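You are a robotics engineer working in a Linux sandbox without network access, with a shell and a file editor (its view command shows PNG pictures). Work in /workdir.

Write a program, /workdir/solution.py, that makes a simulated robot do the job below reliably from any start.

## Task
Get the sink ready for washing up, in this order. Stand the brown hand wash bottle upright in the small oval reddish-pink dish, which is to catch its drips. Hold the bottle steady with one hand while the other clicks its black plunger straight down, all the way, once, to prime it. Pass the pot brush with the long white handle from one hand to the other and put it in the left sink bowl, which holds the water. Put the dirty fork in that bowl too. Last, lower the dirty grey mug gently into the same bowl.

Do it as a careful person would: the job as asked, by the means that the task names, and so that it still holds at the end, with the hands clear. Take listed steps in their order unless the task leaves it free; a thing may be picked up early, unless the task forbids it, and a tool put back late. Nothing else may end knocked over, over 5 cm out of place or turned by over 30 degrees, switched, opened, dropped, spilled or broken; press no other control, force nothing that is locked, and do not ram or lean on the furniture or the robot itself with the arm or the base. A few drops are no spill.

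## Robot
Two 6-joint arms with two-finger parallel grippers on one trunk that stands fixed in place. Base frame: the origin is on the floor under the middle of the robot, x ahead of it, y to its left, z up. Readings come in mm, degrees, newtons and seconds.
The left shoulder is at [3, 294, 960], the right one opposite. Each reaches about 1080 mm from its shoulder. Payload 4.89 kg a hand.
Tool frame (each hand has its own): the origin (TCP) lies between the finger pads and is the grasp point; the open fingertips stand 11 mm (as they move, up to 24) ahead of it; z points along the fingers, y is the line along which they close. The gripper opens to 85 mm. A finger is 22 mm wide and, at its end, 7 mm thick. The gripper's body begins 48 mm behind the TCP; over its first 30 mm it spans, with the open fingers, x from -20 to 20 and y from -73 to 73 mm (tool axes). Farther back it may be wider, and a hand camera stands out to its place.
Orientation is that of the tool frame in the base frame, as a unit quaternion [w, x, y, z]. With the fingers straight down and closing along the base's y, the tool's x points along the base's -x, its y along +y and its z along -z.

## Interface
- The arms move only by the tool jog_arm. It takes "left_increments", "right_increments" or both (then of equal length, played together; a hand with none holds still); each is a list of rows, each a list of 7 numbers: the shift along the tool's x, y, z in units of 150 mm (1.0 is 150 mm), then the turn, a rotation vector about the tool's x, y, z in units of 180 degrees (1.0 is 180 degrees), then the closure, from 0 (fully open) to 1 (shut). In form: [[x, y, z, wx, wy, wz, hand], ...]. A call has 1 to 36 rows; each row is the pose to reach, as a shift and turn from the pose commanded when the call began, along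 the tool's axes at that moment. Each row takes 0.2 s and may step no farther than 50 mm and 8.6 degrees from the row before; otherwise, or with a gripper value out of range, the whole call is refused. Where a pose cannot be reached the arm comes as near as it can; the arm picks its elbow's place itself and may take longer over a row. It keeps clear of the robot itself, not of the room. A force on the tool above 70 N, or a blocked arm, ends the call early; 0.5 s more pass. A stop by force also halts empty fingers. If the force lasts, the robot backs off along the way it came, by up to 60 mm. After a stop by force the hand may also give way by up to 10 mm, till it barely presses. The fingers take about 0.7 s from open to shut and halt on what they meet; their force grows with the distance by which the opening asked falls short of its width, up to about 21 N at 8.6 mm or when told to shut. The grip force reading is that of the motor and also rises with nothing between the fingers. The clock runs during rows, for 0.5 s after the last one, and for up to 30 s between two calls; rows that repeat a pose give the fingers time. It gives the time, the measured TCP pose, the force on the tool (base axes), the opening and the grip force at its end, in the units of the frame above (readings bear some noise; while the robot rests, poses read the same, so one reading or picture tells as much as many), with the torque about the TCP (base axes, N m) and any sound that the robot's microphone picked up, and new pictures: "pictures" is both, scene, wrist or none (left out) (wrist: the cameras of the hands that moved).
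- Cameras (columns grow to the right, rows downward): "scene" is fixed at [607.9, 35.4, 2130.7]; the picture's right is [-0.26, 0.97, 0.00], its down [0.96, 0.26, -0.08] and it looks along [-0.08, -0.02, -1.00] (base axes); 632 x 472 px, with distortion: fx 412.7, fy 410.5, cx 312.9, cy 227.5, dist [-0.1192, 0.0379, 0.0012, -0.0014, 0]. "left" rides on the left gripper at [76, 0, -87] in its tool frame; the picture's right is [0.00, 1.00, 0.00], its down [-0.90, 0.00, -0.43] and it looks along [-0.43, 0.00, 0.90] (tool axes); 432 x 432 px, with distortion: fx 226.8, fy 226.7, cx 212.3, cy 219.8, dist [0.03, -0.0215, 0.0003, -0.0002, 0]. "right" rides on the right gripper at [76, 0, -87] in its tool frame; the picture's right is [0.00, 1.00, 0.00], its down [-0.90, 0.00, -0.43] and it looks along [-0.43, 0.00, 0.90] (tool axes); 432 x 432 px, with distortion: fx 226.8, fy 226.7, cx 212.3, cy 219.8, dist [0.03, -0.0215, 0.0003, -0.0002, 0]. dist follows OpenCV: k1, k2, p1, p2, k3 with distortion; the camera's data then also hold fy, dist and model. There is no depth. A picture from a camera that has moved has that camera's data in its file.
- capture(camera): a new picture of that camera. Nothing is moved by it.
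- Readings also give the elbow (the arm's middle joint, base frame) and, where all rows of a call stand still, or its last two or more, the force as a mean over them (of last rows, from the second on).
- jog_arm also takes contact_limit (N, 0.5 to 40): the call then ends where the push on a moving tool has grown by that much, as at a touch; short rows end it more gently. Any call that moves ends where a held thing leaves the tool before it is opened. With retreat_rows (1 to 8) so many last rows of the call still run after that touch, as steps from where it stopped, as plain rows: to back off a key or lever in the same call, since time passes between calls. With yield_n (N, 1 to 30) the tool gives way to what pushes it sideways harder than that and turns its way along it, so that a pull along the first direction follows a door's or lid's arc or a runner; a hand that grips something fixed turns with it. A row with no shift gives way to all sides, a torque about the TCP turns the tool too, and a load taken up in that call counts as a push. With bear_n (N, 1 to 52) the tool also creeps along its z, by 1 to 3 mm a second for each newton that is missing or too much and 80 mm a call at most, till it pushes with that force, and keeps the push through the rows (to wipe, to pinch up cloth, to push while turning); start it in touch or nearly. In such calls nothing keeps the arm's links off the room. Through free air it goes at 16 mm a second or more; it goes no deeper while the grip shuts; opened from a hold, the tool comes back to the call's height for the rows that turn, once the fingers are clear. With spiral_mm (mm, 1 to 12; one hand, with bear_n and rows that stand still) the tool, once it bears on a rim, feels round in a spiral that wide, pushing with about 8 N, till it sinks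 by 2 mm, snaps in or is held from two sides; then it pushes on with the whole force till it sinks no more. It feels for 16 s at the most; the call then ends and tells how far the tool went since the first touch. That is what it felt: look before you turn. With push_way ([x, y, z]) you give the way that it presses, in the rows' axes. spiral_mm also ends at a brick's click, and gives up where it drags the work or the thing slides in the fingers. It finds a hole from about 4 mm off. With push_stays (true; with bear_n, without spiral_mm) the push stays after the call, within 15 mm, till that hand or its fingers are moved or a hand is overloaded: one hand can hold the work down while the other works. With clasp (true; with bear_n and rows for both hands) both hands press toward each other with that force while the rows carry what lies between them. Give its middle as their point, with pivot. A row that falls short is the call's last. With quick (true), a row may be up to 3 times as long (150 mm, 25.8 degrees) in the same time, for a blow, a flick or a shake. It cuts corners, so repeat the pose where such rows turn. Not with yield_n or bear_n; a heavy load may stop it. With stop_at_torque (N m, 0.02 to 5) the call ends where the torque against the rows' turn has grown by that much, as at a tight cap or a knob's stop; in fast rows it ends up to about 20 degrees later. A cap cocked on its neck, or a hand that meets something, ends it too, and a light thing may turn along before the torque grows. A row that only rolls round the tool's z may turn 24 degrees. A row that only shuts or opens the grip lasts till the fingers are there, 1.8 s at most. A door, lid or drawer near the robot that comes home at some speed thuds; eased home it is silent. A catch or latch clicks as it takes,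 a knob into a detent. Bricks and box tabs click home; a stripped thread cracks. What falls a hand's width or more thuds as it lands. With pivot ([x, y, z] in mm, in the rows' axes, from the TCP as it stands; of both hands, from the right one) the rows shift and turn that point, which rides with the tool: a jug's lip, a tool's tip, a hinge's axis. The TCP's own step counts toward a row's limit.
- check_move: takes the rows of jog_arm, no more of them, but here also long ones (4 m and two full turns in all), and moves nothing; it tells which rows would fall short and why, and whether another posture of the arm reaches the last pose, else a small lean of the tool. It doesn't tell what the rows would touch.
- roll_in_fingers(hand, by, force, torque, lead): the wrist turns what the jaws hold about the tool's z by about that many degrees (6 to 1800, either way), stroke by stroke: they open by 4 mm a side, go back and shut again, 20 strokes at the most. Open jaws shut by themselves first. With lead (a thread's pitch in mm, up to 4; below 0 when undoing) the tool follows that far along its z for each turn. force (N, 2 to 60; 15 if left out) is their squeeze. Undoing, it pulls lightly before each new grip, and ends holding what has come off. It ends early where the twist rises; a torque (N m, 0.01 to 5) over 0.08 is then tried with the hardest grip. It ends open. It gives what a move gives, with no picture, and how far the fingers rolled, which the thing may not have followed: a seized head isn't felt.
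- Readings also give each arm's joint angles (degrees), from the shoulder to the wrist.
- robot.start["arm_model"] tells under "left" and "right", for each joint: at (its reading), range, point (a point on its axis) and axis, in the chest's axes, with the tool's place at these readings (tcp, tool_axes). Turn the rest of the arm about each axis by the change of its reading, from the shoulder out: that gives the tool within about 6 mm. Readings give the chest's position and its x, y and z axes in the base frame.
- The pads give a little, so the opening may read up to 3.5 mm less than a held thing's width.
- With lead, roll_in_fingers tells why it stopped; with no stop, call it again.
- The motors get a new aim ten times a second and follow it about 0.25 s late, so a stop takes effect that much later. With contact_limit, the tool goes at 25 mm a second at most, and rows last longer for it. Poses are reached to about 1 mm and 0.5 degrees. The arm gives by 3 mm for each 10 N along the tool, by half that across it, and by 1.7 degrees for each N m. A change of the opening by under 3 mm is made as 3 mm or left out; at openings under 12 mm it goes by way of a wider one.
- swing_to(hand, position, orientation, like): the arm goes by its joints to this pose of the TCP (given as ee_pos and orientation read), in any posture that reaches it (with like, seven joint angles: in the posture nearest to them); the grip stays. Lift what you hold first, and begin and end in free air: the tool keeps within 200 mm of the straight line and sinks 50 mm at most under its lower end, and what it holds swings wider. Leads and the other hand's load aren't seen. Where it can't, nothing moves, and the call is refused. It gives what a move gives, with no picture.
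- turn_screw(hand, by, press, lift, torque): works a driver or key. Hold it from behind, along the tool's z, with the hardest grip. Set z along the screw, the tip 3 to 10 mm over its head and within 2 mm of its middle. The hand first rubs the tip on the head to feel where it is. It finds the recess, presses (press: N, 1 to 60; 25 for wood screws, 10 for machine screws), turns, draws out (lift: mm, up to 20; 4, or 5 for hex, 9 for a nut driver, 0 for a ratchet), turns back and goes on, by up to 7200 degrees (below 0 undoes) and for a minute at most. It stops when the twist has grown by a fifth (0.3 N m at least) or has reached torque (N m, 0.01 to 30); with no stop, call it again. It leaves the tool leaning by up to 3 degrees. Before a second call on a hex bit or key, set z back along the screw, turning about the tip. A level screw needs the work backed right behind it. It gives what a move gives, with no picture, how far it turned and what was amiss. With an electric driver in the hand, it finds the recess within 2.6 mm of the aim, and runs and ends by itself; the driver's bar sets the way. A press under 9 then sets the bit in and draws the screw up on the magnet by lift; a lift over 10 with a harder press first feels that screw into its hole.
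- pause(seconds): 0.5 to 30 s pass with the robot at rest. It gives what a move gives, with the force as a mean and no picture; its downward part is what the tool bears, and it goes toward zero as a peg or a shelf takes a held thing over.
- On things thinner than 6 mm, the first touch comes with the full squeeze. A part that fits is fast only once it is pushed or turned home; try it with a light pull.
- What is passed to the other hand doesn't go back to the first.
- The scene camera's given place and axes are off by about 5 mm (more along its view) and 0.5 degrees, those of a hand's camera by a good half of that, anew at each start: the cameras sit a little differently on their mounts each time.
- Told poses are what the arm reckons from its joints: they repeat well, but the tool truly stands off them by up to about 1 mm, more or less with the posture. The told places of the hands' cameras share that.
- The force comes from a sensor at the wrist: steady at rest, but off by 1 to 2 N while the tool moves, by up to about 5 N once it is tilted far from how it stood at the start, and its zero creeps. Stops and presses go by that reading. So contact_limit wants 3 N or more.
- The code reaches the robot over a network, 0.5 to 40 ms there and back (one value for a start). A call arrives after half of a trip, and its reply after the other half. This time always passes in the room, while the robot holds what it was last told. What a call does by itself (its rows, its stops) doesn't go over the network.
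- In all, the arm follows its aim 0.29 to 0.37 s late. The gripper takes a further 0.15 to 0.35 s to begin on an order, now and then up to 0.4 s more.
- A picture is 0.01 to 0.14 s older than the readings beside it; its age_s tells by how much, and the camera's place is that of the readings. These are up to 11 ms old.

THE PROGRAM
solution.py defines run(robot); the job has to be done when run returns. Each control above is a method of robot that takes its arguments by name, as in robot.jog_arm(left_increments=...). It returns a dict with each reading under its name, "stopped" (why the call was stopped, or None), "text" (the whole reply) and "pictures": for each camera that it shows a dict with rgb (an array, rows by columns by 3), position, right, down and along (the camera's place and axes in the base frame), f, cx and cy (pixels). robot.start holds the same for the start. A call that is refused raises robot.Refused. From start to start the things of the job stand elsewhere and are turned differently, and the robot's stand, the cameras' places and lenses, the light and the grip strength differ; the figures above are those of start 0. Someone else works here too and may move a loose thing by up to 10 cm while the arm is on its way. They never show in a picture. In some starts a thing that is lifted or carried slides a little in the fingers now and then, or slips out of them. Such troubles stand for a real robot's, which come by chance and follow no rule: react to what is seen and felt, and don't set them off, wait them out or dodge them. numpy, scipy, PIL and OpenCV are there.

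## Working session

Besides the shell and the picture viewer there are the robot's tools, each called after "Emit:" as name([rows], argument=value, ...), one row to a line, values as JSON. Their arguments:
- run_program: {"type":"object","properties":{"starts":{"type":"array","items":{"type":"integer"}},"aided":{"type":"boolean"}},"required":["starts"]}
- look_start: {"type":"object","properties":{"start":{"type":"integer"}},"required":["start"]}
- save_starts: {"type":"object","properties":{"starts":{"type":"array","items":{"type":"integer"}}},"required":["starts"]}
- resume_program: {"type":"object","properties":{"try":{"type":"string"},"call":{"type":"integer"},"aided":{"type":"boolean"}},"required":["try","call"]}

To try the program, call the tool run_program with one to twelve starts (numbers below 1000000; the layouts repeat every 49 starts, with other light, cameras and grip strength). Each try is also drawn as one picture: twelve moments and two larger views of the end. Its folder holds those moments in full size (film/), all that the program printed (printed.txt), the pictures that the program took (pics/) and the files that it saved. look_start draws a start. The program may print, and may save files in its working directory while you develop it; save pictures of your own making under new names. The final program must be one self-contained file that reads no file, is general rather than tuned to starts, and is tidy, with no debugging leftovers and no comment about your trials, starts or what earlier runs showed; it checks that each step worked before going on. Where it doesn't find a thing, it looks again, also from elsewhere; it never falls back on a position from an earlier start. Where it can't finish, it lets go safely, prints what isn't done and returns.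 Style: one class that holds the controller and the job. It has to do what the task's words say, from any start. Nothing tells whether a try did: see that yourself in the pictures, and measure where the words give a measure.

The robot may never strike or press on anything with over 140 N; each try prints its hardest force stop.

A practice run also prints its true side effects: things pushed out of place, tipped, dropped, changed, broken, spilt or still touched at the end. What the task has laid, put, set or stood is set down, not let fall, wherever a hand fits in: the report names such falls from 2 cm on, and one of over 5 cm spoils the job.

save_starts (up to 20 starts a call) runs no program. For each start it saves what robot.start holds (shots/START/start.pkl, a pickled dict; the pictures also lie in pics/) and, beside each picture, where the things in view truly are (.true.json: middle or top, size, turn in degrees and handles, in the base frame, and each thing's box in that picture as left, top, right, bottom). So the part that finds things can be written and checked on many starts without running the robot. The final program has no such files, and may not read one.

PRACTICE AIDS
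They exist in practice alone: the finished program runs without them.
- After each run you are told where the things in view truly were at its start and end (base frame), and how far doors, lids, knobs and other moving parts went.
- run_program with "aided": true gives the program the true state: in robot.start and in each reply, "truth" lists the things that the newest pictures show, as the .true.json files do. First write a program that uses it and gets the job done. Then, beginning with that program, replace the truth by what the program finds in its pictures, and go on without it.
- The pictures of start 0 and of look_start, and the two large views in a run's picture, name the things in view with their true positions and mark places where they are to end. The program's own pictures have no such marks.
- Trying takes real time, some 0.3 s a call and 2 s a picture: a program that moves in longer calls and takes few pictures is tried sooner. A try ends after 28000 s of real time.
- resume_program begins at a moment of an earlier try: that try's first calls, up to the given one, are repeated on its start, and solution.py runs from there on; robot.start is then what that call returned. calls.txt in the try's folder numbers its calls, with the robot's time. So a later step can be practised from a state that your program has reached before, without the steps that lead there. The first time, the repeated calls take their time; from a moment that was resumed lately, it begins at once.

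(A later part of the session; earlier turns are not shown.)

```bash
cd /workdir && cat src/1_head.py
```

```text
"""Get the sink ready for washing up.

The hand wash bottle is stood in the dish and primed, the pot brush is passed
from hand to hand into the left bowl, and the fork and the mug follow it.

Lengths are in mm and angles in degrees; a pose is a 4 x 4 matrix in the base
frame. The sink frame lies on the floor under the middle of the left bowl, with
x toward the wall and y to the left. It is found anew in the first pictures.
"""
import contextlib

import cv2
import numpy as np
from scipy.spatial.transform import Rotation

HANDS = ("left", "right")
OTHER = {"left": "right", "right": "left"}
SIDE = {"left": 1.0, "right": -1.0}
OPEN = 85.0


# ---------------------------------------------------------------- geometry

def shift(x, y, z):
    """Translations; the arguments may be arrays."""
    offset = np.stack(np.broadcast_arrays(x, y, z), -1)
    pose = np.zeros(offset.shape[:-1] + (4, 4)) + np.eye(4)
    pose[..., :3, 3] = offset
    return pose


def turn(axis, degrees):
    """Rotations about "x", "y" or "z"; the angle may be an array."""
    angle = np.radians(degrees)
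    i, j = {"x": (1, 2), "y": (2, 0), "z": (0, 1)}[axis]
    pose = np.zeros(np.shape(angle) + (4, 4)) + np.eye(4)
    pose[..., i, i] = pose[..., j, j] = np.cos(angle)
    pose[..., j, i] = np.sin(angle)
    pose[..., i, j] = -np.sin(angle)
    return pose


def pointing(heading, dip, roll=0.0):
    """Tool orientations: fingers toward `heading`, `dip` under the level."""
    return turn("z", heading) @ turn("y", np.add(dip, 90.0)) @ turn("z", roll)


def apply(pose, points):
    """Points (..., n, 3) carried by poses (..., 4, 4)."""
    return points @ np.swapaxes(pose[..., :3, :3], -1, -2) + pose[..., None, :3, 3]


def place_of(pose):
    return pose[..., :3, 3]


def heading_of(pose):
    return np.degrees(np.arctan2(pose[..., 1, 0], pose[..., 0, 0]))


def flat(pose):
    """The x, y and heading of a pose."""
    return np.r_[place_of(pose)[:2], heading_of(pose)]


def upright(pose):
    return pose[2, 2] > np.cos(np.radians(6))


def length(vectors):
    return np.sqrt(np.sum(np.square(vectors), -1))


def wrap(angle, period=360.0):
    return (angle + period / 2) % period - period / 2


def apart(a, b):
    """Distance and angle between poses."""
    trace = np.sum(a[..., :3, :3] * b[..., :3, :3], (-1, -2))
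    return length(place_of(a) - place_of(b)), np.degrees(np.arccos(np.clip((trace - 1) / 2, -1, 1)))


def blend(a, b, shares):
    """Poses on the straight way from a to b."""
    shares = np.asarray(shares, float)[:, None]
    twist = Rotation.from_matrix(a[:3, :3].T @ b[:3, :3]).as_rotvec()
    poses = shift(*(place_of(a) + shares * (place_of(b) - place_of(a))).T)
    poses[:, :3, :3] = a[:3, :3] @ Rotation.from_rotvec(shares * twist).as_matrix()
    return poses


def paced(poses, pace, joints):
    """A fine chain of poses thinned to rows of at most `pace` mm that start and end softly and rush no joint."""
    distance, angle = apart(poses[:-1], poses[1:])
    swing = np.abs(wrap(np.diff(joints, axis=0))).max(1)
    done = np.r_[0, np.cumsum(np.max([distance / pace, angle / min(7.0, 2 + pace / 6), swing / 9], 0))]
    count = int(np.ceil(done[-1])) + (2 if pace > 15 else 1)
    speed = np.minimum(np.minimum(np.arange(count) + 1, count - np.arange(count)), 3 if pace > 15 else 1)
    marks = np.interp(np.cumsum(speed) / speed.sum() * done[-1], done, np.arange(len(poses)))
    below = np.minimum(marks.astype(int), len(poses) - 2)
    return np.concatenate([blend(poses[i], poses[i + 1], [mark - i]) for i, mark in zip(below, marks)])


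def connect(start, goal, clear, draw):
    """Corners of a clear way between two states, by random trees grown from both ends, or None."""
    def advance(a, b):
        states = np.linspace(a, b, int(length(b - a) / 14) + 2)[1:]
        blocked = np.flatnonzero(~clear(states))
        return (b, True) if not len(blocked) else (states[blocked[0] - 2] if blocked[0] > 2 else None, False)

    def grow(tree, target):
        branch = min(tree, key=lambda chain: length(chain[-1] - target))
        state, arrived = advance(branch[-1], target)
        if state is not None:
            tree.append(branch + [state])
        return state, arrived

    if advance(start, goal)[1]:
        return [start, goal]
    trees = [[start]], [[goal]]
    for count in range(400):
        state, _ = grow(trees[count % 2], draw(count))
        if state is not None and grow(trees[1 - count % 2], state)[1]:
            break
    else:
        return None
    way = trees[0][-1] + trees[1][-1][-2::-1]
    for share in (0.5, 0.3, 0.7, 0.5, 0.25, 0.5):
        dense = [p for a, b in zip(way, way[1:]) for p in (a, a + share * (b - a))] + [goal]
        way, i = [start], 0
        while i < len(dense) - 1:
            i = next(j for j in range(len(dense) - 1, i, -1) if j == i + 1 or advance(dense[i], dense[j])[1])
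            way.append(dense[i])
    return way


def cheapest(cost, further_cost, batch=1):
    """Index and total of the best choice; `further_cost` of indices is only asked for while it can matter."""
    best, total = None, np.inf
    order = np.argsort(cost)
    for part in np.split(order, np.arange(batch, len(order), batch)):
        if cost[part[0]] >= total:
            break
        totals = cost[part] + further_cost(part)
        if totals.min() < total:
            best, total = part[np.argmin(totals)], totals.min()
    return best, total


def grid(*values):
    """All combinations of the values, as flat arrays."""
    return [v.ravel().astype(float) for v in np.meshgrid(*values, indexing="ij")]


def beads(start, end, radius, count):
    """Spheres (x, y, z, radius) strung along a line."""
    return np.c_[np.linspace(start, end, count), np.full(count, radius)]


def ring(rx, ry, z, count):
    angle = np.arange(count) * 2 * np.pi / count
    return np.c_[rx * np.cos(angle), ry * np.sin(angle), np.full(count, float(z))]


def box_distance(points, boxes):
    """Signed distance to the nearest of the boxes (x0, x1, y0, y1, z0, z1)."""
    nearest = np.full(points.shape[:-1], np.inf, np.float32)
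    x, y, z = np.moveaxis(points, -1, 0)
    for x0, x1, y0, y1, z0, z1 in boxes:
        dx, dy, dz = np.maximum(x0 - x, x - x1), np.maximum(y0 - y, y - y1), np.maximum(z0 - z, z - z1)
        outside = np.sqrt(np.maximum(dx, 0) ** 2 + np.maximum(dy, 0) ** 2 + np.maximum(dz, 0) ** 2)
        nearest = np.minimum(nearest, outside + np.minimum(np.maximum(np.maximum(dx, dy), dz), 0))
    return nearest


def sphere_distance(points, spheres):
    """Distance from points (..., n, 3) to the nearest of the spheres (..., m, 4)."""
    centres = spheres[..., :3]
    square = (np.sum(points ** 2, -1)[..., None] + np.sum(centres ** 2, -1)[..., None, :]
              - 2 * points @ np.swapaxes(centres, -1, -2))
    return np.min(np.sqrt(np.maximum(square, 0)) - spheres[..., None, :, 3], -1)


def carried(pose, spheres):
    """Spheres (n, 4) carried by poses (..., 4, 4)."""
    centres = apply(pose, spheres[:, :3])
    return np.concatenate([centres, np.broadcast_to(spheres[:, 3:], centres.shape[:-1] + (1,))], -1)


# --------------------------------------------------------------- the robot

ARM_ROOT = np.array([60.0, 420.0, 960.0])  # of the left arm; the right one is its mirror image
UPPER_ARM, FOREARM, WRIST_LINK, TOOL_LENGTH = 425.0, 392.0, 100.0, 242.0
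SHOULDER_OUT, ELBOW_OUT, WRIST_OUT = 138.0, 7.0, 134.0
JOINT_LOW = np.array([-150.0, -75.0, 8.0, -60.0, 16.0, -170.0])
JOINT_HIGH = np.array([150.0, 100.0, 158.0, 266.0, 164.0, 170.0])
JOINT_LEVER = np.array([9.0, 9.0, 7.0, 3.5, 3.5, 1.2])  # mm that a degree of each joint is worth
ELBOW, ELBOW_ROOM = slice(6, 11), 40.0  # the robot keeps the other arm farther from these of an arm's spheres
STAND = [(-220, 170, -540, 540, 0, 800), (-130, -55, -40, 40, 700, 1500), (-150, 50, -130, 130, 1430, 1640)]
CAMERA_MOUNT = shift(76.0, 0.0, -87.0) @ turn("y", -25.5) @ turn("z", 90.0)


def arm_frames(hand, joints):
    """Tool poses and spheres round the links for joint angles (..., 6)."""
    q = np.radians(joints)[..., None]
    mirror = np.array([1.0, SIDE[hand], 1.0])
    east, north, up = np.eye(3)
    ahead = np.cos(q[..., 0, :]) * east - np.sin(q[..., 0, :]) * north
    aside = np.sin(q[..., 0, :]) * east + np.cos(q[..., 0, :]) * north

    def leaning(angle):
        return np.sin(angle) * ahead + np.cos(angle) * up

    upper, fore = leaning(q[..., 1, :]), leaning(q[..., 1, :] + q[..., 2, :])
    pitch = q[..., 1, :] + q[..., 2, :] - q[..., 3, :]
    link = leaning(pitch + np.pi / 2)
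    z = leaning(pitch + np.pi) * np.sin(q[..., 4, :]) - aside * np.cos(q[..., 4, :])
    x = np.cross(z, link) * np.sin(q[..., 5, :]) - link * np.cos(q[..., 5, :])
    shoulder = ARM_ROOT - SHOULDER_OUT * aside
    elbow = ARM_ROOT - ELBOW_OUT * aside + UPPER_ARM * upper
    wrist1 = elbow + FOREARM * fore
    wrist2 = wrist1 - (WRIST_OUT - ELBOW_OUT) * aside
    wrist3 = wrist2 + WRIST_LINK * link
    balls = [(shoulder + d * aside, radius) for d, radius in ((130, 61), (50, 61), (-18, 78))]
    balls += [(shoulder + d * upper, 56) for d in (70, 140, 210, 280, 350)]
    balls += [(elbow - d * aside, 66) for d in (0, 70, 140)]
    balls += [(elbow + d * fore, 48) for d in (75, 135, 195, 255, 315)]
    balls += [(wrist1 - d * aside, 60) for d in (-3, 42, 85)]
    balls += [(wrist2 + d * link, 56) for d in (-6, 50)]
    balls += [(wrist3 - 8 * z, 52), (wrist3 + 42 * z, 46), (wrist3 + 82 * z, 43)]
    centres = np.stack([centre for centre, _ in balls], -2) * mirror
    radii = np.broadcast_to(np.array([[r] for _, r in balls], float), centres.shape[:-1] + (1,))
    tool = shift(*np.moveaxis((wrist3 + TOOL_LENGTH * z) * mirror, -1, 0))
    tool[..., :3, :3] = np.stack([x * mirror, np.cross(z * mirror, x * mirror), z * mirror], -1)
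    return tool, np.concatenate([centres, radii], -1)


def arm_joints(hand, tool):
    """Joint angles, elbow up and wrist unflipped, for tool poses; those out of reach get a singular posture."""
    mirror = np.array([1.0, SIDE[hand], 1.0])
    x, z = tool[..., :3, 0] * mirror, tool[..., :3, 2] * mirror
    wrist = place_of(tool) * mirror - TOOL_LENGTH * z - ARM_ROOT
    swing = np.arctan2(wrist[..., 1], wrist[..., 0]) + np.arcsin(np.minimum(WRIST_OUT / length(wrist[..., :2]), 1))
    ahead = np.stack([np.cos(swing), np.sin(swing), 0 * swing], -1)
    bend = np.arccos(np.clip(z[..., 0] * ahead[..., 1] - z[..., 1] * ahead[..., 0], -1, 1))
    pitch = np.arctan2(np.sum(z * ahead, -1), z[..., 2])
    link = np.sin(pitch)[..., None] * [0.0, 0.0, 1.0] - np.cos(pitch)[..., None] * ahead
    out = np.sum((wrist - WRIST_LINK * link) * ahead, -1)
    high = wrist[..., 2] - WRIST_LINK * link[..., 2]
    elbow = np.arccos(np.clip((out ** 2 + high ** 2 - UPPER_ARM ** 2 - FOREARM ** 2) / 2 / UPPER_ARM / FOREARM, -1, 1))
    lean = np.arctan2(out, high) - np.arctan2(FOREARM * np.sin(elbow), UPPER_ARM + FOREARM * np.cos(elbow))
    roll = np.arctan2(np.sum(x * np.cross(z, link), -1), -np.sum(x * link, -1))
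    joints = np.degrees(np.stack([-swing, lean, elbow, lean + elbow + np.pi - pitch, bend, roll], -1))
    joints[..., 3] = wrap(joints[..., 3] - 103) + 103
    return joints


def posture_slack(joints, opening):
    """Degrees to the nearest joint limit, singular posture or touch of knuckles and wrist; below 0 if beyond one."""
    lean, fore = np.radians(joints[..., 1]), np.radians(joints[..., 1] + joints[..., 2])
    reach = (UPPER_ARM * np.sin(lean) + FOREARM * np.sin(fore)
             + WRIST_LINK * np.cos(fore - np.radians(joints[..., 3])))
    sharpest_bend = 154 - max(opening - 44, 0) / 4 + wrap(joints[..., 5] - 58, 180) ** 2 / 300
    return np.min([np.min(np.minimum(joints - JOINT_LOW, JOINT_HIGH - joints), -1), (reach - 90) / 4,
                   sharpest_bend - joints[..., 4]], 0)


def fingertip(opening):
    """How far the fingertips stand ahead of the TCP."""
    return np.sqrt(57.0 ** 2 - (opening / 2 - 5.2) ** 2) - 32.6


def gripper_spheres(opening):
    """Spheres round the gripper and its camera, in the tool frame; those of the fingers come first."""
    half, tip = opening / 2, fingertip(opening)
    knuckle = np.interp(opening, [0, 42, 85], [56, 61, 68]), np.interp(opening, [0, 42, 85], [-68, -77, -91])
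    quarter = np.vstack([[(7, half + 4, tip - 4, 4.5), (5, half + 7, tip - 14, 7.5), (5, half + 7, tip - 27, 7.5),
                          (8, half + 10, tip - 46, 11)],
                         beads((6, half + 24, tip - 54), (6, knuckle[0] - 2, knuckle[1]), 11, 4)])
    fingers = (quarter[:, None] * [(1, 1, 1, 1), (1, -1, 1, 1), (-1, 1, 1, 1), (-1, -1, 1, 1)]).reshape(-1, 4)
    body = [(0, 16, -70, 23), (0, -16, -70, 23), (0, 28, -90, 23), (0, -28, -90, 23), (0, 0, -122, 41),
            (82, 0, -101, 23), (55, 0, -114, 14), (-44, 0, -96, 18), (-44, 0, -116, 18)]
    return np.vstack([fingers, body])


# ------------------------------------------------ the kitchen (sink frame)

COUNTER, DECK, WATER, BOWL_FLOOR, COUNTER_EDGE, WALL = 910.0, 913.0, 800.0, 750.0, -328.0, 315.0
BOWLS = {"left": (-12.0, 0.0, 190.0, 190.0), "right": (-12.0, -390.0, 190.0, 177.0)}  # middle, half size
DRAIN = np.array([[5.0, 22.0, 755.0, 46.0]])  # a sphere round the plug of the left bowl
FURNITURE = [
    (WALL, 900, -3000, 3000, 0, 2600), (-2000, 900, 1330, 3000, 0, 2600),  # walls
    (-500, -320, -1250, -560, 0, 880),                                 # dishwasher door
    (-152, 290, 250, 595, 900, 1046), (55, 290, 252, 605, 900, 1110),  # dish rack
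    (72, 304, 222, 578, 1120, 1138), (80, 296, 234, 566, 1100, 1120),  # baking pan
    (268, WALL, -325, -48, 900, 1182),                                 # cutting board
    (225, WALL, -620, -330, 900, 1085), (110, WALL, -900, -610, 900, 1180),  # sponges and brushes
    (-330, -10, -1150, -765, 900, 1235),                               # jug and cups
]
FITTINGS = np.vstack([
    beads((240, -187, 930), (240, -187, 1020), 30, 4), beads((240, -187, 1050), (238, -190, 1350), 20, 11),
    beads((230, -230, 990), (218, -256, 1078), 20, 4), beads((215, -203, 1153), (29, -329, 1154), 18, 9),
    beads((226, -200, 1385), (185, -236, 1445), 22, 3), beads((160, -258, 1463), (118, -293, 1463), 22, 3),
    beads((92, -315, 1445), (52, -349, 1385), 22, 3), beads((42, -358, 1350), (40, -358, 1052), 23, 12),  # tap
    beads((272, 61, 935), (272, 61, 1025), 28, 4), beads((257, 92, 935), (257, 92, 1025), 28, 4),
    [(264, 76, 1050, 24), (263, 75, 1075, 16), (243, 65, 1080, 10)],  # the other soap bottle
])


def bowl_inset(points, bowl):
    """How far points lie inside the walls of a bowl, seen from above."""
    x, y, half_x, half_y = BOWLS[bowl]
    dx, dy = np.abs(points[..., 0] - x) - half_x + 65, np.abs(points[..., 1] - y) - half_y + 65
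    return 65 - np.hypot(np.maximum(dx, 0), np.maximum(dy, 0)) - np.minimum(np.maximum(dx, dy), 0)


def basin_inset(points):
    """How far points lie inside either of the bowls."""
    return np.maximum(bowl_inset(points, "left"), bowl_inset(points, "right"))


def top_height(x, y):
    """The height of the sink's deck or of the counter round it."""
    return np.where((x > -247) & (y > -610) & (y < 237), DECK, COUNTER)


def kitchen_distance(points):
    """Signed distance to the counter, the sink and what stands round it."""
    x, y, z = np.moveaxis(points, -1, 0)
    inset = basin_inset(points) - 0.04 * np.maximum(DECK - z, 0)
    free, above, deep = np.maximum(inset, COUNTER_EDGE - x), z - top_height(x, y), z - BOWL_FLOOR
    gap = np.hypot(np.maximum(free, 0), np.maximum(above, 0)) + np.minimum(np.maximum(free, above), 0)
    fillet = 28 - np.hypot(np.maximum(28 - inset, 0), np.maximum(28 - deep, 0))
    in_bowl = (inset > 0) & (above < 0)
    gap = np.where(in_bowl, np.minimum(gap, np.where(inset < 28, np.where(deep < 28, fillet, gap), deep)), gap)
    return np.minimum(np.minimum(gap, box_distance(points, FURNITURE)), sphere_distance(points, FITTINGS))


# --------------------------------------------------------------- the things
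# Upright things have their origin under their middle. The bottle's nozzle points along -y,
# the mug's handle, the fork's prongs and the brush's head along x.

COLLAR, PUMP_TOP, PUMP_STROKE, DISH_FLOOR, MUG_HEIGHT, MUG_WALL = 172.0, 218.0, 12.0, 4.0, 95.0, 37.0
MIDDLE = {"bottle": (0, 0, 130), "dish": (0, 0, 10), "brush": (0, 0, 0), "fork": (0, 0, 8), "mug": (0, 0, 60)}
BULK = {
    "bottle": np.vstack([beads((0, 0, 28), (0, 0, 128), 31, 5), beads((0, 0, 165), (0, 0, 207), 15, 3),
                         [(0, -26, 210, 10)]]),
    "dish": np.c_[np.vstack([ring(44, 30, 10, 10), [(0, 0, 8)]]), np.full(11, 12.0)],
    "brush": np.vstack([beads((-100, 0, 0), (50, 0, 0), 11, 9), beads((84, -13, 4), (84, 13, 4), 22, 2)]),
    "fork": np.vstack([beads((-90, 0, 8), (20, 0, 8), 8, 8), beads((42, 0, 13), (88, 0, 13), 13, 3)]),
    "mug": np.vstack([np.c_[ring(24, 24, z, 6), np.full(6, 18.0)] for z in (17, 47, 79)]
                     + [beads((56, 0, 35), (56, 0, 72), 15, 2)]),
}
```

```bash
cd /workdir && cat src/2_vision.py; cat dev.py
```

```text
# ------------------------------------------------------------------ vision
# A thing is known by its outline, a table of short pieces. A piece is a bit of an edge, or one flank
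# of a cone, whose place then depends on the view. Its cues weigh what the picture shows there: an edge
# of the same direction, and how much lighter, redder and yellower the inside is than the outside. A fifth
# number is what these must earn to speak for the pose. A sum above zero says that the thing is there.

PIECE = np.dtype([("centre", "f4", 3), ("axis", "f4", 3), ("facing", "f4", 3), ("cues", "f4", 5), ("corner", "f4", 2),
                  ("radius", "f4"), ("taper", "f4"), ("side", "f4"), ("probe", "f4"), ("steepest", "f4")])
BLURS = 0.8 * 2.0 ** np.arange(5)  # px
WET_DEMAND = 0.75  # in the water, things look pale and drown in glare
HELD_DEMAND = 0.5  # a thing in the fingers is known to be there
# How readily it shifts along the tool's x, y and z and turns about its y, z and x.
PLAY = {"bottle": (20, 3, 15, 20, 8, 30), "brush": (15, 1, 2.5, 15, 0.6, 1)}
OPEN_WATER = (60, 85)  # nearer than this to the bowl's walls, the water line may pass for a handle
TILT_DOUBT = (15, 25, 75, 85, 92, 102), (12, 3, 3, 0, 0, 10)  # a fallen bottle mostly lies level
# The search's step and twist, the turn after which a thing looks the same, and how far its height may seem off.
SEARCH_STEPS = {"bottle": (8, 30, 360, 6.0), "dish": (8, 30, 180, 1.0), "brush": (7, 8, 360, 1.0),
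                "fork": (6, 6, 360, 1.0), "mug": (7, 20, 360, 1.0)}


def pieces(count, **fields):
    table = np.zeros(count, PIECE)
    for field, value in {"side": 1, "probe": 3, "steepest": 1e6, **fields}.items():
        table[field] = value
    return table


def edge(corners, spacing, **fields):
    """Pieces along a line of corners that has the inside on its left, seen from above."""
    corners = np.array(corners, float)
    done = np.r_[0, np.cumsum(length(np.diff(corners, axis=0)))]
    marks = np.linspace(0, done[-1], 2 * max(round(done[-1] / spacing), 1) + 1)[1::2]
    behind, ahead = (np.stack([np.interp(marks + d, done, c) for c in corners.T], -1) for d in (-0.5, 0.5))
    return pieces(len(marks), centre=(behind + ahead) / 2, axis=(ahead - behind) / length(ahead - behind)[:, None],
                  **fields)


def hoop(x, y, z, half_x, half_y, spacing, corner=None, near_half=False, **fields):
    """Pieces round a level ellipse or, with a corner radius, a rounded rectangle."""
    unit = ring(1, 1, 0, 72) @ turn("z", 2.5)[:3, :3].T
    size = np.array([half_x, half_y, 0.0])
    points = unit * size if corner is None else unit * corner + np.sign(unit) * (size - corner)
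    table = edge(np.vstack([points, points[:1]]) + [x, y, z], spacing, **fields)
    if near_half:
        table["facing"] = np.cross(table["axis"], [0, 0, 1])
    return table


def cone(start, end, radii, count, **fields):
    """Pieces along both flanks of a cone."""
    share, side = grid((np.arange(count) + 0.5) / count, (1, -1))
    span = np.subtract(end, start)
    return pieces(2 * count, centre=start + share[:, None] * span, axis=span / length(span), side=side,
                  radius=np.interp(share, (0, 1), radii), taper=(radii[0] - radii[1]) / length(span), **fields)


def dish_outline():
    return hoop(0, 0, 18, 54, 40, 9, cues=(55, 0, 50, 0, 45), probe=5)


def bottle_outline():
    return np.concatenate([
        hoop(0, 0, 2, 23.5, 19.5, 12, corner=12, near_half=True, cues=(25, 0, 10, 10, 18)),
        cone((0, 0, 6), (0, 0, 131), (12, 12), 11, corner=(12.5, 8.5), cues=(25, 0, 18, 10, 25), probe=5),
        cone((0, 0, 131), (0, 0, 143), (14.5, 9.5), 2, corner=(10, 7), cues=(38, 0, 20, 10, 30), probe=4, steepest=1),
        cone((0, 0, 143), (0, 0, 155), (16, 8), 2, corner=(2, 2), cues=(38, 0, 20, 10, 30), probe=4, steepest=0.7),
        hoop(0, 0, 155, 12.5, 12.5, 8, near_half=True, cues=(60, 0, 0, 0, 20)),
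        cone((0, 0, 156), (0, 0, 187), (12.5, 12.5), 4, cues=(75, -16, 0, 0, 25)),
        hoop(0, 0, 187, 12.5, 12.5, 10, cues=(50, 0, 0, 0, 10)),
        cone((0, 0, 190), (0, 0, 205), (3, 3), 2, cues=(90, -20, 0, 0, 32), probe=2.5, steepest=0.75),
        hoop(0, 0, 208, 12, 12, 9, near_half=True, cues=(40, 0, 0, 0, 10)),
        cone((0, 0, 208), (0, 0, PUMP_TOP), (12, 12), 1, cues=(120, -25, 0, 0, 50)),
        hoop(0, 0, PUMP_TOP, 12, 12, 9, cues=(45, 0, 0, 0, 12)),
        cone((0, -14, 211.5), (0, -34, 210.5), (2.5, 2.5), 3, cues=(40, -10, 0, 0, 15), probe=2.5)])


def mug_outline():
    handle = [(42, 0, 85), (61, 0, 78), (74, 0, 56), (65, 0, 32), (42, 0, 23)]
    upper = {"cues": (50, 0, 0, -30, 20), "facing": (1, 0, 1), "probe": 4}
    lower = {"cues": (25, -10, 0, -15, 15), "facing": (1, 0, 0.4), "probe": 4}
    return np.concatenate([
        hoop(0, 0, MUG_HEIGHT, 39.5, 39.5, 11, cues=(55, 25, 0, 0, 33), probe=2),
        hoop(0, 0, MUG_HEIGHT, 35.5, 35.5, 11, cues=(35, -25, 10, 20, 21), probe=2),
        cone((0, 0, 5), (0, 0, 90), (39, 39), 5, cues=(35, 0, 0, 0, 20)),
        hoop(0, 0, 2, 38, 38, 14, near_half=True, cues=(20, 0, 0, 0, 12)),
        hoop(0, 0, 10, 34, 34, 16, cues=(15, -10, 0, 0, 9), probe=8),
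        *(cone(*handle[i:i + 2], (6.5, 6.5), count, **part)
          for i, (count, part) in enumerate([(3, upper), (2, upper), (2, lower), (1, lower)]))])


def fork_outline(heights):
    """The outline of a fork whose tail, handle, neck, head and tips lie at the given heights."""
    along, half = np.array([-94, -70, -20, 15, 22, 38, 56]), np.array([5, 5, 3, 2, 3.5, 11, 12.5])
    height = np.interp(np.r_[along, 60, 98], (-94, -70, 15, 58, 98), heights)
    rim = np.c_[along, half, height[:-2]]

    def sides(corners, spacing, cues, probe=2):
        return [edge(line, spacing, cues=cues, probe=probe) for line in (corners * (1, -1, 1), corners[::-1])]

    return np.concatenate([
        hoop(-92, 0, height[0], 5.5, 5.5, 4, cues=(130, 0, 20, 0, 62), probe=2)[2:7],
        *sides(rim[:3], 10, (30, -12, 25, 0, 30)), *sides(rim[2:5], 10, (45, 0, 45, 0, 42)),
        *sides(rim[:4] * (1, 0, 1) + (0, 3, 0), 20, (25, 0, 25, -10, 5), probe=4.5),
        *sides(rim[4:6], 5, (60, 0, 55, 0, 42)), *sides(rim[5:], 10, (40, -25, 50, 0, 55)),
        *(cone((60, 7 * y, height[-2]), (98, 6.3 * y, height[-1]), (1.3, 1.2), 3, cues=(30, 0, 10, 0, 19), probe=1.6)
          for y in (-1.5, -0.5, 0.5, 1.5))])


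def edgewise_fork_outline(side):
    """The thin, bent line that a fork shows when it has fallen on its edge."""
    spine = np.c_[(-94, -40, 0, 22, 42, 56, 72, 97), side * np.array([-8, -3.5, 0, 1.5, -3.5, -8, -6, 9]), [15] * 8]
    return np.concatenate([cone(*spine[i:i + 2], (1.3, 1.3), count, cues=(25, -20, 10, 0, 25), probe=1.3)
                           for i, count in enumerate((5, 4, 3, 3, 3, 3, 4))])


def brush_outline(bend):
    """The outline of a brush whose handle bows to the left by `bend`."""
    spine = np.c_[(-103, -70, -25, 15, 42, 58), bend * np.array([-0.3, 0, 1, 0.5, 0, -0.3]), np.zeros(6)]
    radii, fan = (7.5, 9, 6.5, 4, 6.5, 10), ring(1, 1, 0, 18)[np.arange(-4, 5)]
    cues = [(75, 0, 15, -12, 47)] * 2 + [(80, 0, 0, -12, 47)] * 2 + [(70, 0, 0, 45, 34)]
    return np.concatenate([
        hoop(-101, spine[0, 1], 0, 7, 7, 5, cues=(90, 15, 0, 0, 40))[2:7],
        *(cone(*spine[i:i + 2], radii[i:i + 2], count, cues=cues[i]) for i, count in enumerate((3, 4, 4, 3, 2))),
        *(edge((62, 0, 0) + np.outer((20, 40), way), 10, cues=(55, 0, 0, 0, 18)) for way in fan),
        edge((69, 0, 0) + 32 * fan, 10, cues=(0, -50, -15, 15, 31), probe=15)])


def raised_brush_outline():
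    """The outline of a brush in the air, seen from any side: its handle sags, and its bristles point up and ahead."""
    spine = np.c_[(-110, -90, -60, -20, 15, 44, 62), np.zeros(7), (2, 0.5, -2, -6, -7, -8, -9)]
    radii, root = (3, 6.5, 8, 6.5, 4.7, 6, 7), np.array([70, 0, -4])
    heading, rise = np.c_[grid((-70, -35, 0, 35, 70), (10, 45)), [(0, 0), (27, 75)]]
    bristles = (turn("z", heading) @ turn("y", -rise))[:, :3, 0]
    return np.concatenate([
        *(cone(*spine[i:i + 2], radii[i:i + 2], count, cues=(75, 0, 0, 0, 47))
          for i, count in enumerate((3, 4, 4, 4, 3))),
        cone(*spine[5:], radii[5:], 3, corner=(0, 2.5), cues=(70, 0, 0, 45, 34)),
        *(edge(root + np.outer((12, 34), way), 11, cues=(55, 0, 0, 0, 18)) for way in bristles),
        cone(root + (6, 0, 6), root + (19, 0, 17), (9, 22), 3, corner=(0, 6), cues=(0, -50, 0, 0, 25), probe=8)])


def sink_outline():
    """The rim of the sink and of its bowls, the counter's edge and the drains, in the sink frame."""
    deck = [(120, 234), (-222, 234), (-244, 212), (-244, -582), (-222, -604), (60, -604)]
    left = [(140, 190), (-147, 186), (-189, 165), (-204, 120), (-204, -130), (-187, -173), (-147, -191), (130, -191)]
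    right = [(130, -207), (-147, -210), (-190, -228), (-207, -270),
             (-207, -510), (-189, -553), (-147, -572), (130, -570)]
    return np.concatenate([
        edge(np.insert(deck, 2, DECK - 2, 1), 25, cues=(40, 0, 0, -40, 15), probe=8),
        *(edge(np.insert(rim, 2, DECK, 1), 25, cues=(40, 0, 0, 0, 10)) for rim in (left, right)),
        edge([(-319, 800, COUNTER), (-319, -600, COUNTER)], 50, cues=(40, 30, 0, 0, 15), probe=5),
        *(hoop(x, y, BOWL_FLOOR, 43, 43, 25, cues=(40, 0, 0, 0, 10)) for x, y in ((7, 22), (-22, -401)))])


OUTLINES = {"sink": [sink_outline()], "dish": [dish_outline()], "bottle": [bottle_outline()], "mug": [mug_outline()],
            "fork": [fork_outline((3, 8, 11, 3, 22)), fork_outline((3, 6, 12, 19, 2)),  # face up, face down
                     edgewise_fork_outline(1), edgewise_fork_outline(-1)],
            "brush": [brush_outline(bend) for bend in (-3, 0, 3)]}
HELD_OUTLINES = {"bottle": OUTLINES["bottle"], "brush": [raised_brush_outline()]}


def prepare(picture, screens):
    """What matching needs of a picture; `screens` are spheres that hide what lies behind them."""
    lens = np.array([[picture["f"], 0, picture["cx"]], [0, picture.get("fy", picture["f"]), picture["cy"]], [0, 0, 1]])
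    distortion = np.array(picture.get("dist", [0.0] * 5))
    rgb = cv2.undistort(np.ascontiguousarray(picture["rgb"], np.float32), lens, distortion)
    light = np.log(rgb + 12)
    colour = light @ np.array([[1.6, 12, 5], [1.6, -12, 5], [1.6, 0, -10]], np.float32)
    directions, colours = [], []
    for level, blur in enumerate(BLURS):
        smooth = cv2.GaussianBlur(light, (0, 0), 0.6 * 1.5 ** level) - cv2.GaussianBlur(light, (0, 0), 3 * 1.5 ** level)
        dx, dy = (cv2.Sobel(smooth, -1, *order, scale=1.5 ** level / 8) for order in ((1, 0), (0, 1)))
        tensor = np.stack([dx * dx - dy * dy, 2 * dx * dy, dx * dx + dy * dy], -2).mean(-1)
        tensor = cv2.GaussianBlur(tensor, (0, 0), 0.8 * blur)
        strongest = cv2.dilate(tensor[..., 2], np.ones((2 * round(2 * blur) + 1,) * 2, np.uint8))
        directions.append(tensor[..., :2] / np.sqrt((tensor[..., 2] + 1e-5) * (strongest + 1.5e-4))[..., None])
        colours.append(cv2.GaussianBlur(colour, (0, 0), 0.6 * blur))
    camera = shift(*picture["position"])
    camera[:3, :3] = Rotation.from_matrix(np.array([picture[a] for a in ("right", "down", "along")]).T).as_matrix()
    hidden = np.full(rgb.shape[:2], np.inf, np.float32)
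    centres = apply(np.linalg.inv(camera), screens[:, :3])
    shell = np.vstack([ring(np.cos(a), np.cos(a), np.sin(a), 10) for a in np.linspace(-1.2, 1.2, 5)])
    for i in np.argsort(-centres[:, 2]):
        points = (centres[i] + screens[i, 3] * shell) @ lens.T
        if points[:, 2].min() > 5:
            cv2.fillConvexPoly(hidden, cv2.convexHull((points[:, :2] / points[:, 2:]).astype(np.int32)), centres[i, 2])
    hidden[[0, -1]] = hidden[:, [0, -1]] = 0
    hidden = cv2.erode(hidden, np.ones((7, 7), np.uint8))
    return {"camera": camera, "lens": lens.astype(np.float32), "hidden": hidden,
            "directions": np.reshape(directions, (-1, 2)), "colours": np.reshape(colours, (-1, 3))}


def trace(outline, poses, view):
    """Pixel places, depths and outward directions of the pieces for each pose, and whether each faces the camera."""
    local = (np.linalg.inv(view["camera"]) @ poses).astype(np.float32)
    turns = np.moveaxis(local[:, :3, :3], 1, 0)
    centre = turns @ outline["centre"].T + local[:, :3, 3].T[..., None]
    axis = turns @ outline["axis"].T
    along = -np.sum(centre * axis, 0)
    toward = -centre - along * axis
    distance = np.sqrt(np.sum(toward ** 2, 0)) + 1e-3
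    toward /= distance
    front = (outline["radius"] - outline["taper"] * along) / distance
    across = axis[[1, 2, 0]] * toward[[2, 0, 1]] - axis[[2, 0, 1]] * toward[[1, 2, 0]]
    radial = front * toward + outline["side"] * np.sqrt(np.maximum(1 - front ** 2, 0)) * across
    point = centre + outline["radius"] * radial
    if outline["corner"].any():
        for i in (0, 1):
            way = turns[..., i, None]
            point += way * outline["corner"][:, i] * np.tanh(3 * np.sum(radial * way, 0))
    normal = radial[:2] + outline["taper"] * axis[:2]
    normal /= np.sqrt(np.sum(normal ** 2, 0)) + 1e-6
    shown = (np.abs(front) < 1) & (point[2] > 20) & (np.sum(centre * (turns @ outline["facing"].T), 0) <= 0)
    shown &= along < outline["steepest"] * distance
    depth = np.maximum(point[2], 20)
    pixel = point[:2] / depth * view["lens"].diagonal()[:2, None, None] + view["lens"][:2, 2, None, None]
    return pixel, depth, normal, shown


def cues_at(outline, poses, view, blur):
    """The cues, from -1 to 1, of each piece in a picture blurred by so many mm; zero where it is out of sight."""
    pixel, depth, normal, shown = trace(outline, poses, view)
    height, width = view["hidden"].shape
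    scale = view["lens"][0, 0] / depth
    level = np.clip(np.log2(blur * scale / BLURS[0]) + 0.5, 0, len(BLURS) - 1).astype(np.int32) * (height * width)

    def index(outward):
        column, row = (pixel + outward * normal + 0.5).astype(np.int32)
        return np.clip(row, 0, height - 1) * width + np.clip(column, 0, width - 1)

    middle, inner = index(0), index(-np.maximum(outline["probe"] * scale, 1))
    outer = index(np.maximum(np.maximum(outline["probe"], 2 * blur) * scale, 1))
    shown &= depth < np.minimum(view["hidden"].take(inner), view["hidden"].take(outer))
    direction = view["directions"].take(middle + level, 0)
    along = direction[..., 0] * (normal[0] ** 2 - normal[1] ** 2) + direction[..., 1] * 2 * normal[0] * normal[1]
    step = np.tanh(view["colours"].take(inner + level, 0) - view["colours"].take(outer + level, 0))
    return np.dstack([along, step, np.full_like(along, -min(1.3 / blur, 1) ** 0.75)]) * shown[..., None]


def agreement(outlines, poses, views, blur, demand=1.0):
    """For each pose, how much the pictures speak for the best of the outlines; `demand` scales what is asked."""
    def total(outline, part):
        cues = sum(cues_at(outline, poses[part], view, blur) for view in views)
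        cues[..., 4] *= demand[part, None]
< truncated lines 247-296 >
... name == "bottle" and dish is not None:
        z = z + DISH_FLOOR * (length(states[:, :2] - dish[:2]) < 30)
    return shift(x, y, np.nan_to_num(z, nan=-1e5)) @ turn("z", yaw)


def locate(name, views, sink, middle, reach, random, last=None, dish=None):
    """The pose of a thing at rest within reach of a point of the sink frame, and how well it matches.

    The place and heading (x, y, yaw) at which it was last seen count a little in favour of a pose.
    """
    step, twist, period, give = SEARCH_STEPS[name]
    offsets = np.arange(-reach, reach + 1, step)
    x, y = grid(middle[0] + offsets, middle[1] + offsets)
    places = np.c_[x, y, 0 * x][np.hypot(x - middle[0], y - middle[1]) <= reach]
    centres = sink @ lying(name, places, dish) @ shift(*MIDDLE[name])
    places = places[np.any([in_frame(place_of(centres), view) for view in views], 0)]
    if not len(places):
        return None, 0.0

    def score(states, blur):
        poses = shift(0, 0, states[:, 3]) @ sink @ lying(name, states[:, :3], dish)
        demand = np.interp(bowl_inset(states, "left"), OPEN_WATER, (1.0, WET_DEMAND))
        value = agreement(OUTLINES[name], poses, views, blur, demand) - (states[:, 3] / give) ** 2
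        if last is not None:
            value += np.exp(-(length(states[:, :2] - last[:2]) / 15) ** 2)
            value += np.exp(-(wrap(states[:, 2] - last[2], period) / 15) ** 2)
        return value

    twists = np.arange(0, period, twist)[:, None] * [0, 0, 1]
    states = np.pad((places[:, None] + twists).reshape(-1, 3), ((0, 0), (0, 1)))
    found = [search(score, states, (step, step, twist, give / 2), 0.55 * step, random)]
    if last is not None:
        found += [climb(score, np.tile(np.r_[last, 0], (3, 1)), (size, size, size, give / 2), size / 2, random)
                  for size in (2.5, 6.0)]
    state, value = max(found, key=lambda pair: pair[1])
    return sink @ lying(name, state[None, :3], dish)[0], value


def locate_fallen(views, sink, random, around, last):
    """The pose of a bottle that lies, leans or floats, and how well it matches.

    It is sought widely round a point of the sink frame or, if none is given, close to its last pose.
    """
    half, radius, draught = 93.0, 22.0, 15.0

    def placed(states):
        x, y, yaw, tilt, rise, _ = states.T
        resting = surface_height(x, y) + half * np.cos(np.radians(tilt)) + radius * np.sin(np.radians(tilt))
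        z = np.nan_to_num(np.maximum(resting, WATER - draught), nan=-1e5) + rise
        return sink @ shift(x, y, z) @ turn("z", yaw) @ turn("x", tilt) @ shift(0, 0, -half)

    def score(states, blur):
        demand = np.where(bowl_inset(states, "left") > 0, WET_DEMAND, 1.0)
        match = agreement(OUTLINES["bottle"], placed(states) @ turn("z", states[:, 5]), views, blur, demand)
        return match - (states[:, 4] / 6) ** 2 - np.interp(states[:, 3], *TILT_DOUBT)

    if around is None:
        (x, y, yaw), reach, twist = flat(np.linalg.inv(sink) @ last @ shift(0, 0, half)), 20, 12
    else:
        (x, y), yaw, reach, twist = around, 0, 200, 180
    steps, twists = np.arange(-reach, reach + 1, 10), np.arange(-twist, twist + 1, 12)
    states = np.transpose(grid(x + steps, y + steps, yaw + twists, (35, 60, 90), 0, 0))
    state, value = search(score, states, (10, 10, 12, 12, 3, 40), 5.5, random)
    return placed(state[None])[0], value


def locate_held(name, views, tool, in_tool, random):
    """The pose in the tool frame of a thing that may have slid and swung between the pads, and how well it matches."""
    def moved(states):
        x, y, z, swing, lean, spin = states.T
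        return turn("y", swing) @ turn("z", lean) @ turn("x", spin) @ shift(x, y, z) @ in_tool

    def score(states, blur):
        held = moved(states)
        askew = np.degrees(held[:, 1, 2]) * (name == "bottle")  # the pads keep its collar square between them
        match = agreement(HELD_OUTLINES[name], tool @ held, views, blur, HELD_DEMAND)
        return match - length(states / PLAY[name]) - (askew / 1.5) ** 2

    states = grid(np.arange(-40, 41, 5), 0, np.arange(-15, 16, 5), np.arange(-48, 49, 4), (-3, 0, 3), 0)
    state, value = search(score, np.transpose(states), (5, 2, 5, 4, 3, 8), 3.0, random)
    return moved(state[None])[0], value


def locate_sink(views, random, last=None):
    """The sink frame and how well it matches, near its last pose or anywhere ahead of the robot."""
    def placed(states):
        return shift(states[:, 0], states[:, 1], 0) @ turn("z", states[:, 2])

    def score(states, blur):
        return agreement(OUTLINES["sink"], placed(states), views, blur)

    if last is None:
        states = np.transpose(grid(np.arange(450, 950, 14), np.arange(-900, 700, 14), np.arange(-12, 13, 4)))
        state, value = search(score, states, (14, 14, 4), 9.0, random)
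    else:
        state, value = climb(score, flat(last)[None], (4, 4, 0.5), 3.0, random)
    return placed(state[None])[0], value


def in_frame(points, view):
    """Whether points lie in a picture or just outside it."""
    x, y, z = (apply(np.linalg.inv(view["camera"]), points) @ view["lens"].T).T
    height, width = view["hidden"].shape
    return (z > 20) & (np.abs(x / z / width - 0.5) < 0.6) & (np.abs(y / z / height - 0.5) < 0.6)


def mount_error(picture, tool, opening, random):
    """How far a hand's camera sits off its told place, in the tool frame, judged by the open finger pads."""
    half, rubber, thick, tip, heel = 11.0, 1.0, 6.0, 10.0, -28.0
    face = [(-half, 0, heel + 8), (-half, 0, tip), (half, 0, tip)]
    flank = [(half, rubber, tip), (half, rubber, heel), (half, thick, heel), (half, thick, tip), (half, rubber, tip)]
    lines = np.array([*zip(face, face[1:]), *zip(flank, flank[1:])]) + (0, opening / 2, 0)
    outline = np.concatenate([edge(line * (1, side, 1), min(length(line[1] - line[0]) / 4, 4), cues=(30, 0, 0, 0, 0))
                              for line in lines for side in (1, -1)])
    views, offsets = [prepare(picture, np.zeros((0, 4)))], np.arange(-9, 9.1, 1.5)

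    def score(states, blur):
        return agreement([outline], tool @ shift(*-states.T), views, blur / 2) - np.sum(states ** 2, 1) / 100

    return search(score, np.transpose(grid(offsets, offsets, offsets)), (1.5, 1.5, 1.5), 2.0, random)


# ======================= DEV OVERLAY =======================
import pickle as _pk, time as _tm, json as _js, sys as _sys
np.set_printoptions(precision=1, suppress=True, linewidth=200)
_LOG=[]; _print=print
def print(*a,**k):
    t=' '.join(str(x) for x in a); _LOG.append(t)
    if MOCK: _print(t)
    else:
        open('log.txt','a').write(t+'\n')
        if t.startswith(('Stopped','Not done','calls','SUM')): _print(t[:260])
_NAMES={'bottle':'hand wash bottle','dish':'trinket dish','brush':'pot brush','fork':'dirty fork','mug':'dirty mug'}
def _things(rep):
    t=rep.get('truth')
    if t is None: return {}
    return {x['name']:x for x in (t['things'] if isinstance(t,dict) else t)}
def true_pose(name,t):
    P=shift(t['centre'][0],t['centre'][1],t['foot_top_z'][0])@turn('z',t['yaw'])
    if name=='mug': P=P@shift(-19,0,0)
    if name=='brush': P=P@shift(0,-6,0); P[2,3]=t['centre'][2]-6
    return P
def tilt_of(pose): return np.degrees(np.arccos(np.clip(pose[..., 2, 2], -1, 1)))
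def _p(P): return f"{place_of(P)} yaw {heading_of(P):.0f} tilt {tilt_of(P):.0f}"
class Spy:
    def __init__(s,r): s.r=r; s.start=r.start; s.Refused=r.Refused; s.n=0; s.truth=_things(r.start); s.job=None; s.t0=_tm.time()
    def __getattr__(s,k):
        f=getattr(s.r,k)
        def g(**kw):
            rep=f(**kw); s.n+=1
            s.fresh=_things(rep); s.truth.update(s.fresh)
            if k=='capture': s.pic=rep['pictures'][kw['camera']]
            if k=='jog_arm':
                for h in HANDS:
                    if h+'_increments' in kw:
                        rows=kw[h+'_increments']; o={a:b for a,b in kw.items() if 'incr' not in a}
                        fr=_sys._getframe(1); st=[]
                        while fr and len(st)<5 and fr.f_code.co_name!='run': st.append(fr.f_code.co_name); fr=fr.f_back
                        snd=[x for x in rep['text'].split('\n') if 'sound' in x.lower() or 'heard' in x.lower()]
                        print(f"#{s.n} t{rep['t']:.1f} {h[0].upper()} {'<'.join(st[1:])} n{len(rows)} {o or ''} p{np.array(rep[h+'_ee_pos'])} F{np.array(rep[h+'_contact_force'])} M{np.round(rep[h+'_moment'],2).tolist()} w{rep[h+'_width']} g{rep[h+'_grip_force']} {rep['stopped'] or ''} {snd or ''}")
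            return rep
        return g
class DevJob(SinkJob):
    def play(self,hand,poses,**o):
        ok=super().play(hand,poses,**o)
        d,a=apart(self.pose(hand),poses[-1])
        if ok and (d>3 or a>1.5): print(f'   off by {d:.1f} mm {a:.1f} deg q',self.joints(hand),'want',arm_joints(hand,poses[-1]))
        if not ok and 'contact_limit' not in o: 
            print('SUM !!! NOT OK',self.robot.n,hand,round(d),round(a),self.reading['stopped']); print(self.reading['text'])
            if not MOCK: _pk.dump((hand,poses,self.pose(hand)),open(f'notok_{self.robot.n}.pkl','wb'))
        return ok
    def route(self,hand,goal,margin):
        t=_tm.process_time(); w=super().route(hand,goal,margin); t=_tm.process_time()-t
        if w is None or t>4: print(f'   route {hand} margin {margin} {"FAILED" if w is None else "ok"} {t:.1f}s')
        return w
    def best_grip(self,name,hands,onward,*a):
        t=_tm.process_time(); h,hold=super().best_grip(name,hands,onward,*a)
        if h:
            T=self.things[name]@hold; g=self.gaps(h,arm_joints(h,T),GRIP_OPENING[name],None,(name,'dish'),self.rest_bulk(OTHER[h])); print(f'   {"book" if _sys._getframe(1).f_code.co_name=="book_mug_berth" else "grip"} {name} {h} gaps {g[:22].min():.0f} {g[22:30].min():.0f} {g[30:].min():.0f} ahead {place_of(np.linalg.inv(hold)@shift(0,0,171))[2]:.0f} z{T[:3,2]*100} x{T[:3,0]*100} q{arm_joints(h,T)} {_tm.process_time()-t:.1f}s')
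        return h,hold
    def best_berth(self,hand,load,berths,shunned=(),unreached=()):
        T,c=super().best_berth(hand,load,berths,shunned,unreached)
        if _sys._getframe(1).f_code.co_name=='put_down' and np.isfinite(c):
            B=np.linalg.inv(self.sink)@T@load[1]; q=arm_joints(hand,T); g=self.gaps(hand,q,GRIP_OPENING[load[0]],None,('dish',))
            rel=wrap(heading_of(T@load[1])-heading_of(self.things['dish']),180) if load[0]=='bottle' else heading_of(B)
            b=carried(T@load[1],BULK[load[0]]); o=np.vstack([carried(P,BULK[n]) for n,P in self.things.items()])*(1,1,0,1); sep=np.min(sphere_distance(b[:,:3]*(1,1,0),o)-b[:,3])
            print(('SUM again' if shunned else '')+f'   berth {load[0]} {hand} K{place_of(B).round()} yaw {rel:.0f} tilt {tilt_of(B):.0f} cost {c:.1f} sep {sep:.0f} armgap {g[:22].min():.0f} q{q.round()}')
        return T,c
    def label(self,tag,name,cam,pic,extra=None):
        if MOCK: return
        _pk.dump(dict(pic=pic,truth=self.robot.fresh,all=dict(self.robot.truth),sink=self.sink,cam=cam,name=name,things=dict(self.things),load=dict(self.load),mount=dict(self.mount),
                      tools={h:self.pose(h) for h in HANDS},width={h:self.width(h) for h in HANDS},extra=extra),open(f'lab_{self.robot.n:03d}_{tag}_{name}_{cam}.pkl','wb'))
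    def find_sink(self):
        super().find_sink(); b=self.robot.truth.get('left sink bowl')
        print('   sink',flat(self.sink),b and b['top'],'mount',self.mount)
    def spot(self,name,hand,around=None):
        before=self.things.get(name); keep=dict(self.things); t0=_tm.process_time(); r=super().spot(name,hand,around); now=self.things; self.things=keep
        self.label('spot' if around is None else 'find',name,hand,self.robot.pic,(_FOUND[0],_FOUND[1],around)); self.things=now
        t=self.robot.fresh.get(_NAMES[name]); P=_FOUND[0]; msg=f'#{self.robot.n} spot {name} {hand} {"ok" if r else "NO"} match {_FOUND[1]:.1f} {_tm.process_time()-t0:.1f}s'
        if P is not None: msg+=f' K{flat(np.linalg.inv(self.sink)@P)}'
        big=not r
        if r and before is not None:
            d,a=apart(before,self.things[name]); msg+=f' moved {d:.1f} {a:.0f}'; big=d>15 and bowl_inset(self.last_place(name),'left')<0
        if t and P is not None:
            E=np.linalg.inv(true_pose(name,t))@P; msg+=f' err {place_of(E)} {heading_of(E):.0f} tilt {t["tilt"]}'; big|=r and length(place_of(E)[:2])>12
        print(('SUM ' if big else '')+msg)
        return r
    def holds(self,hand):
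        name=self.load[hand] and self.load[hand][0]; r=super().holds(hand)
        if name and not r: print('SUM lost',name,'call',self.robot.n,'w',self.width(hand),'at',_p(np.linalg.inv(self.sink)@self.things[name]))
        return r
    true_in={}
    def spot_load(self,hand):
        if MOCK: return super().spot_load(hand)
        name,B=self.load[hand]; pics=[]; cap=self.robot
        def view(c):
            v=SinkJob.view(self,c); p=dict(self.robot.pic); p['position']=p['position']+self.pose(c)[:3,:3]@self.mount[c]; pics.append(p); return v
        self.view=view; P=super().spot_load(hand); del self.view
        t=self.robot.fresh.get(_NAMES[name]) or self.robot.truth.get(_NAMES[name]); tool=self.pose(hand)
        scr=np.vstack([self.bulk(h,opening=self.width(h)) for h in HANDS])
        _pk.dump(dict(pics=pics,screens=scr,tool=tool,true=self.true_in.get(name,B),believed=B,found=self.load[hand][1],t=t,pump=self.robot.truth.get('black hand wash pump'),hand=hand,name=name,width=self.width(hand),sink=self.sink,things=dict(self.things),tools={h:self.pose(h) for h in HANDS}),open(f'hd_{self.robot.n:03d}.pkl','wb'))
        m=np.array([[0,0,93.]] if name=='bottle' else [[-3,8,6.]])
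        side=np.degrees(np.arccos(abs(np.array(pics[HANDS.index(OTHER[hand])]['along'])@tool[:3,1])))
        print(f'#{self.robot.n} HELD {name} change {apart(B,self.load[hand][1])[0]:.0f} mm {apart(B,self.load[hand][1])[1]:.0f} deg tilt {tilt_of(P):.0f} off-side {side:.0f}',t and f"centre err {apply(P,m)[0]-t['centre']} true tilt {t['tilt']}")
        return P
    def bottle_sits(self,hand):
        r=super().bottle_sits(hand); P=self.pose(hand)@self.load[hand][1]
        print(('' if r else 'SUM')+f"   sits {r} {place_of(P-self.things['dish'])} tilt {tilt_of(P):.1f}"); return r
    def take_over(self,giver,*a):
        r=super().take_over(giver,*a); print(('' if r else 'SUM')+f'   take {r} w {self.width(OTHER[giver])}'); return r
    def lower(self,hand,goal,*a):
        r=super().lower(hand,goal,*a); print(('' if r else 'SUM')+f'   lowered {r} {place_of(self.pose(hand)-goal)}'); return r
    def prime_pump(self):
        r=super().prime_pump()
        if not r: print('SUM prime failed',self.robot.n)
        return r
_FOUND=[None,0]; _locate=locate
def locate(*a,**k):
    _FOUND[:]=_locate(*a,**k); return tuple(_FOUND)
MOCK=False
def run(robot):
    job=DevJob(Spy(robot)); job.run()
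    print('calls',job.robot.n,'t',job.reading['t'],'real',round(_tm.time()-job.robot.t0),'cpu',round(_tm.process_time()))
```

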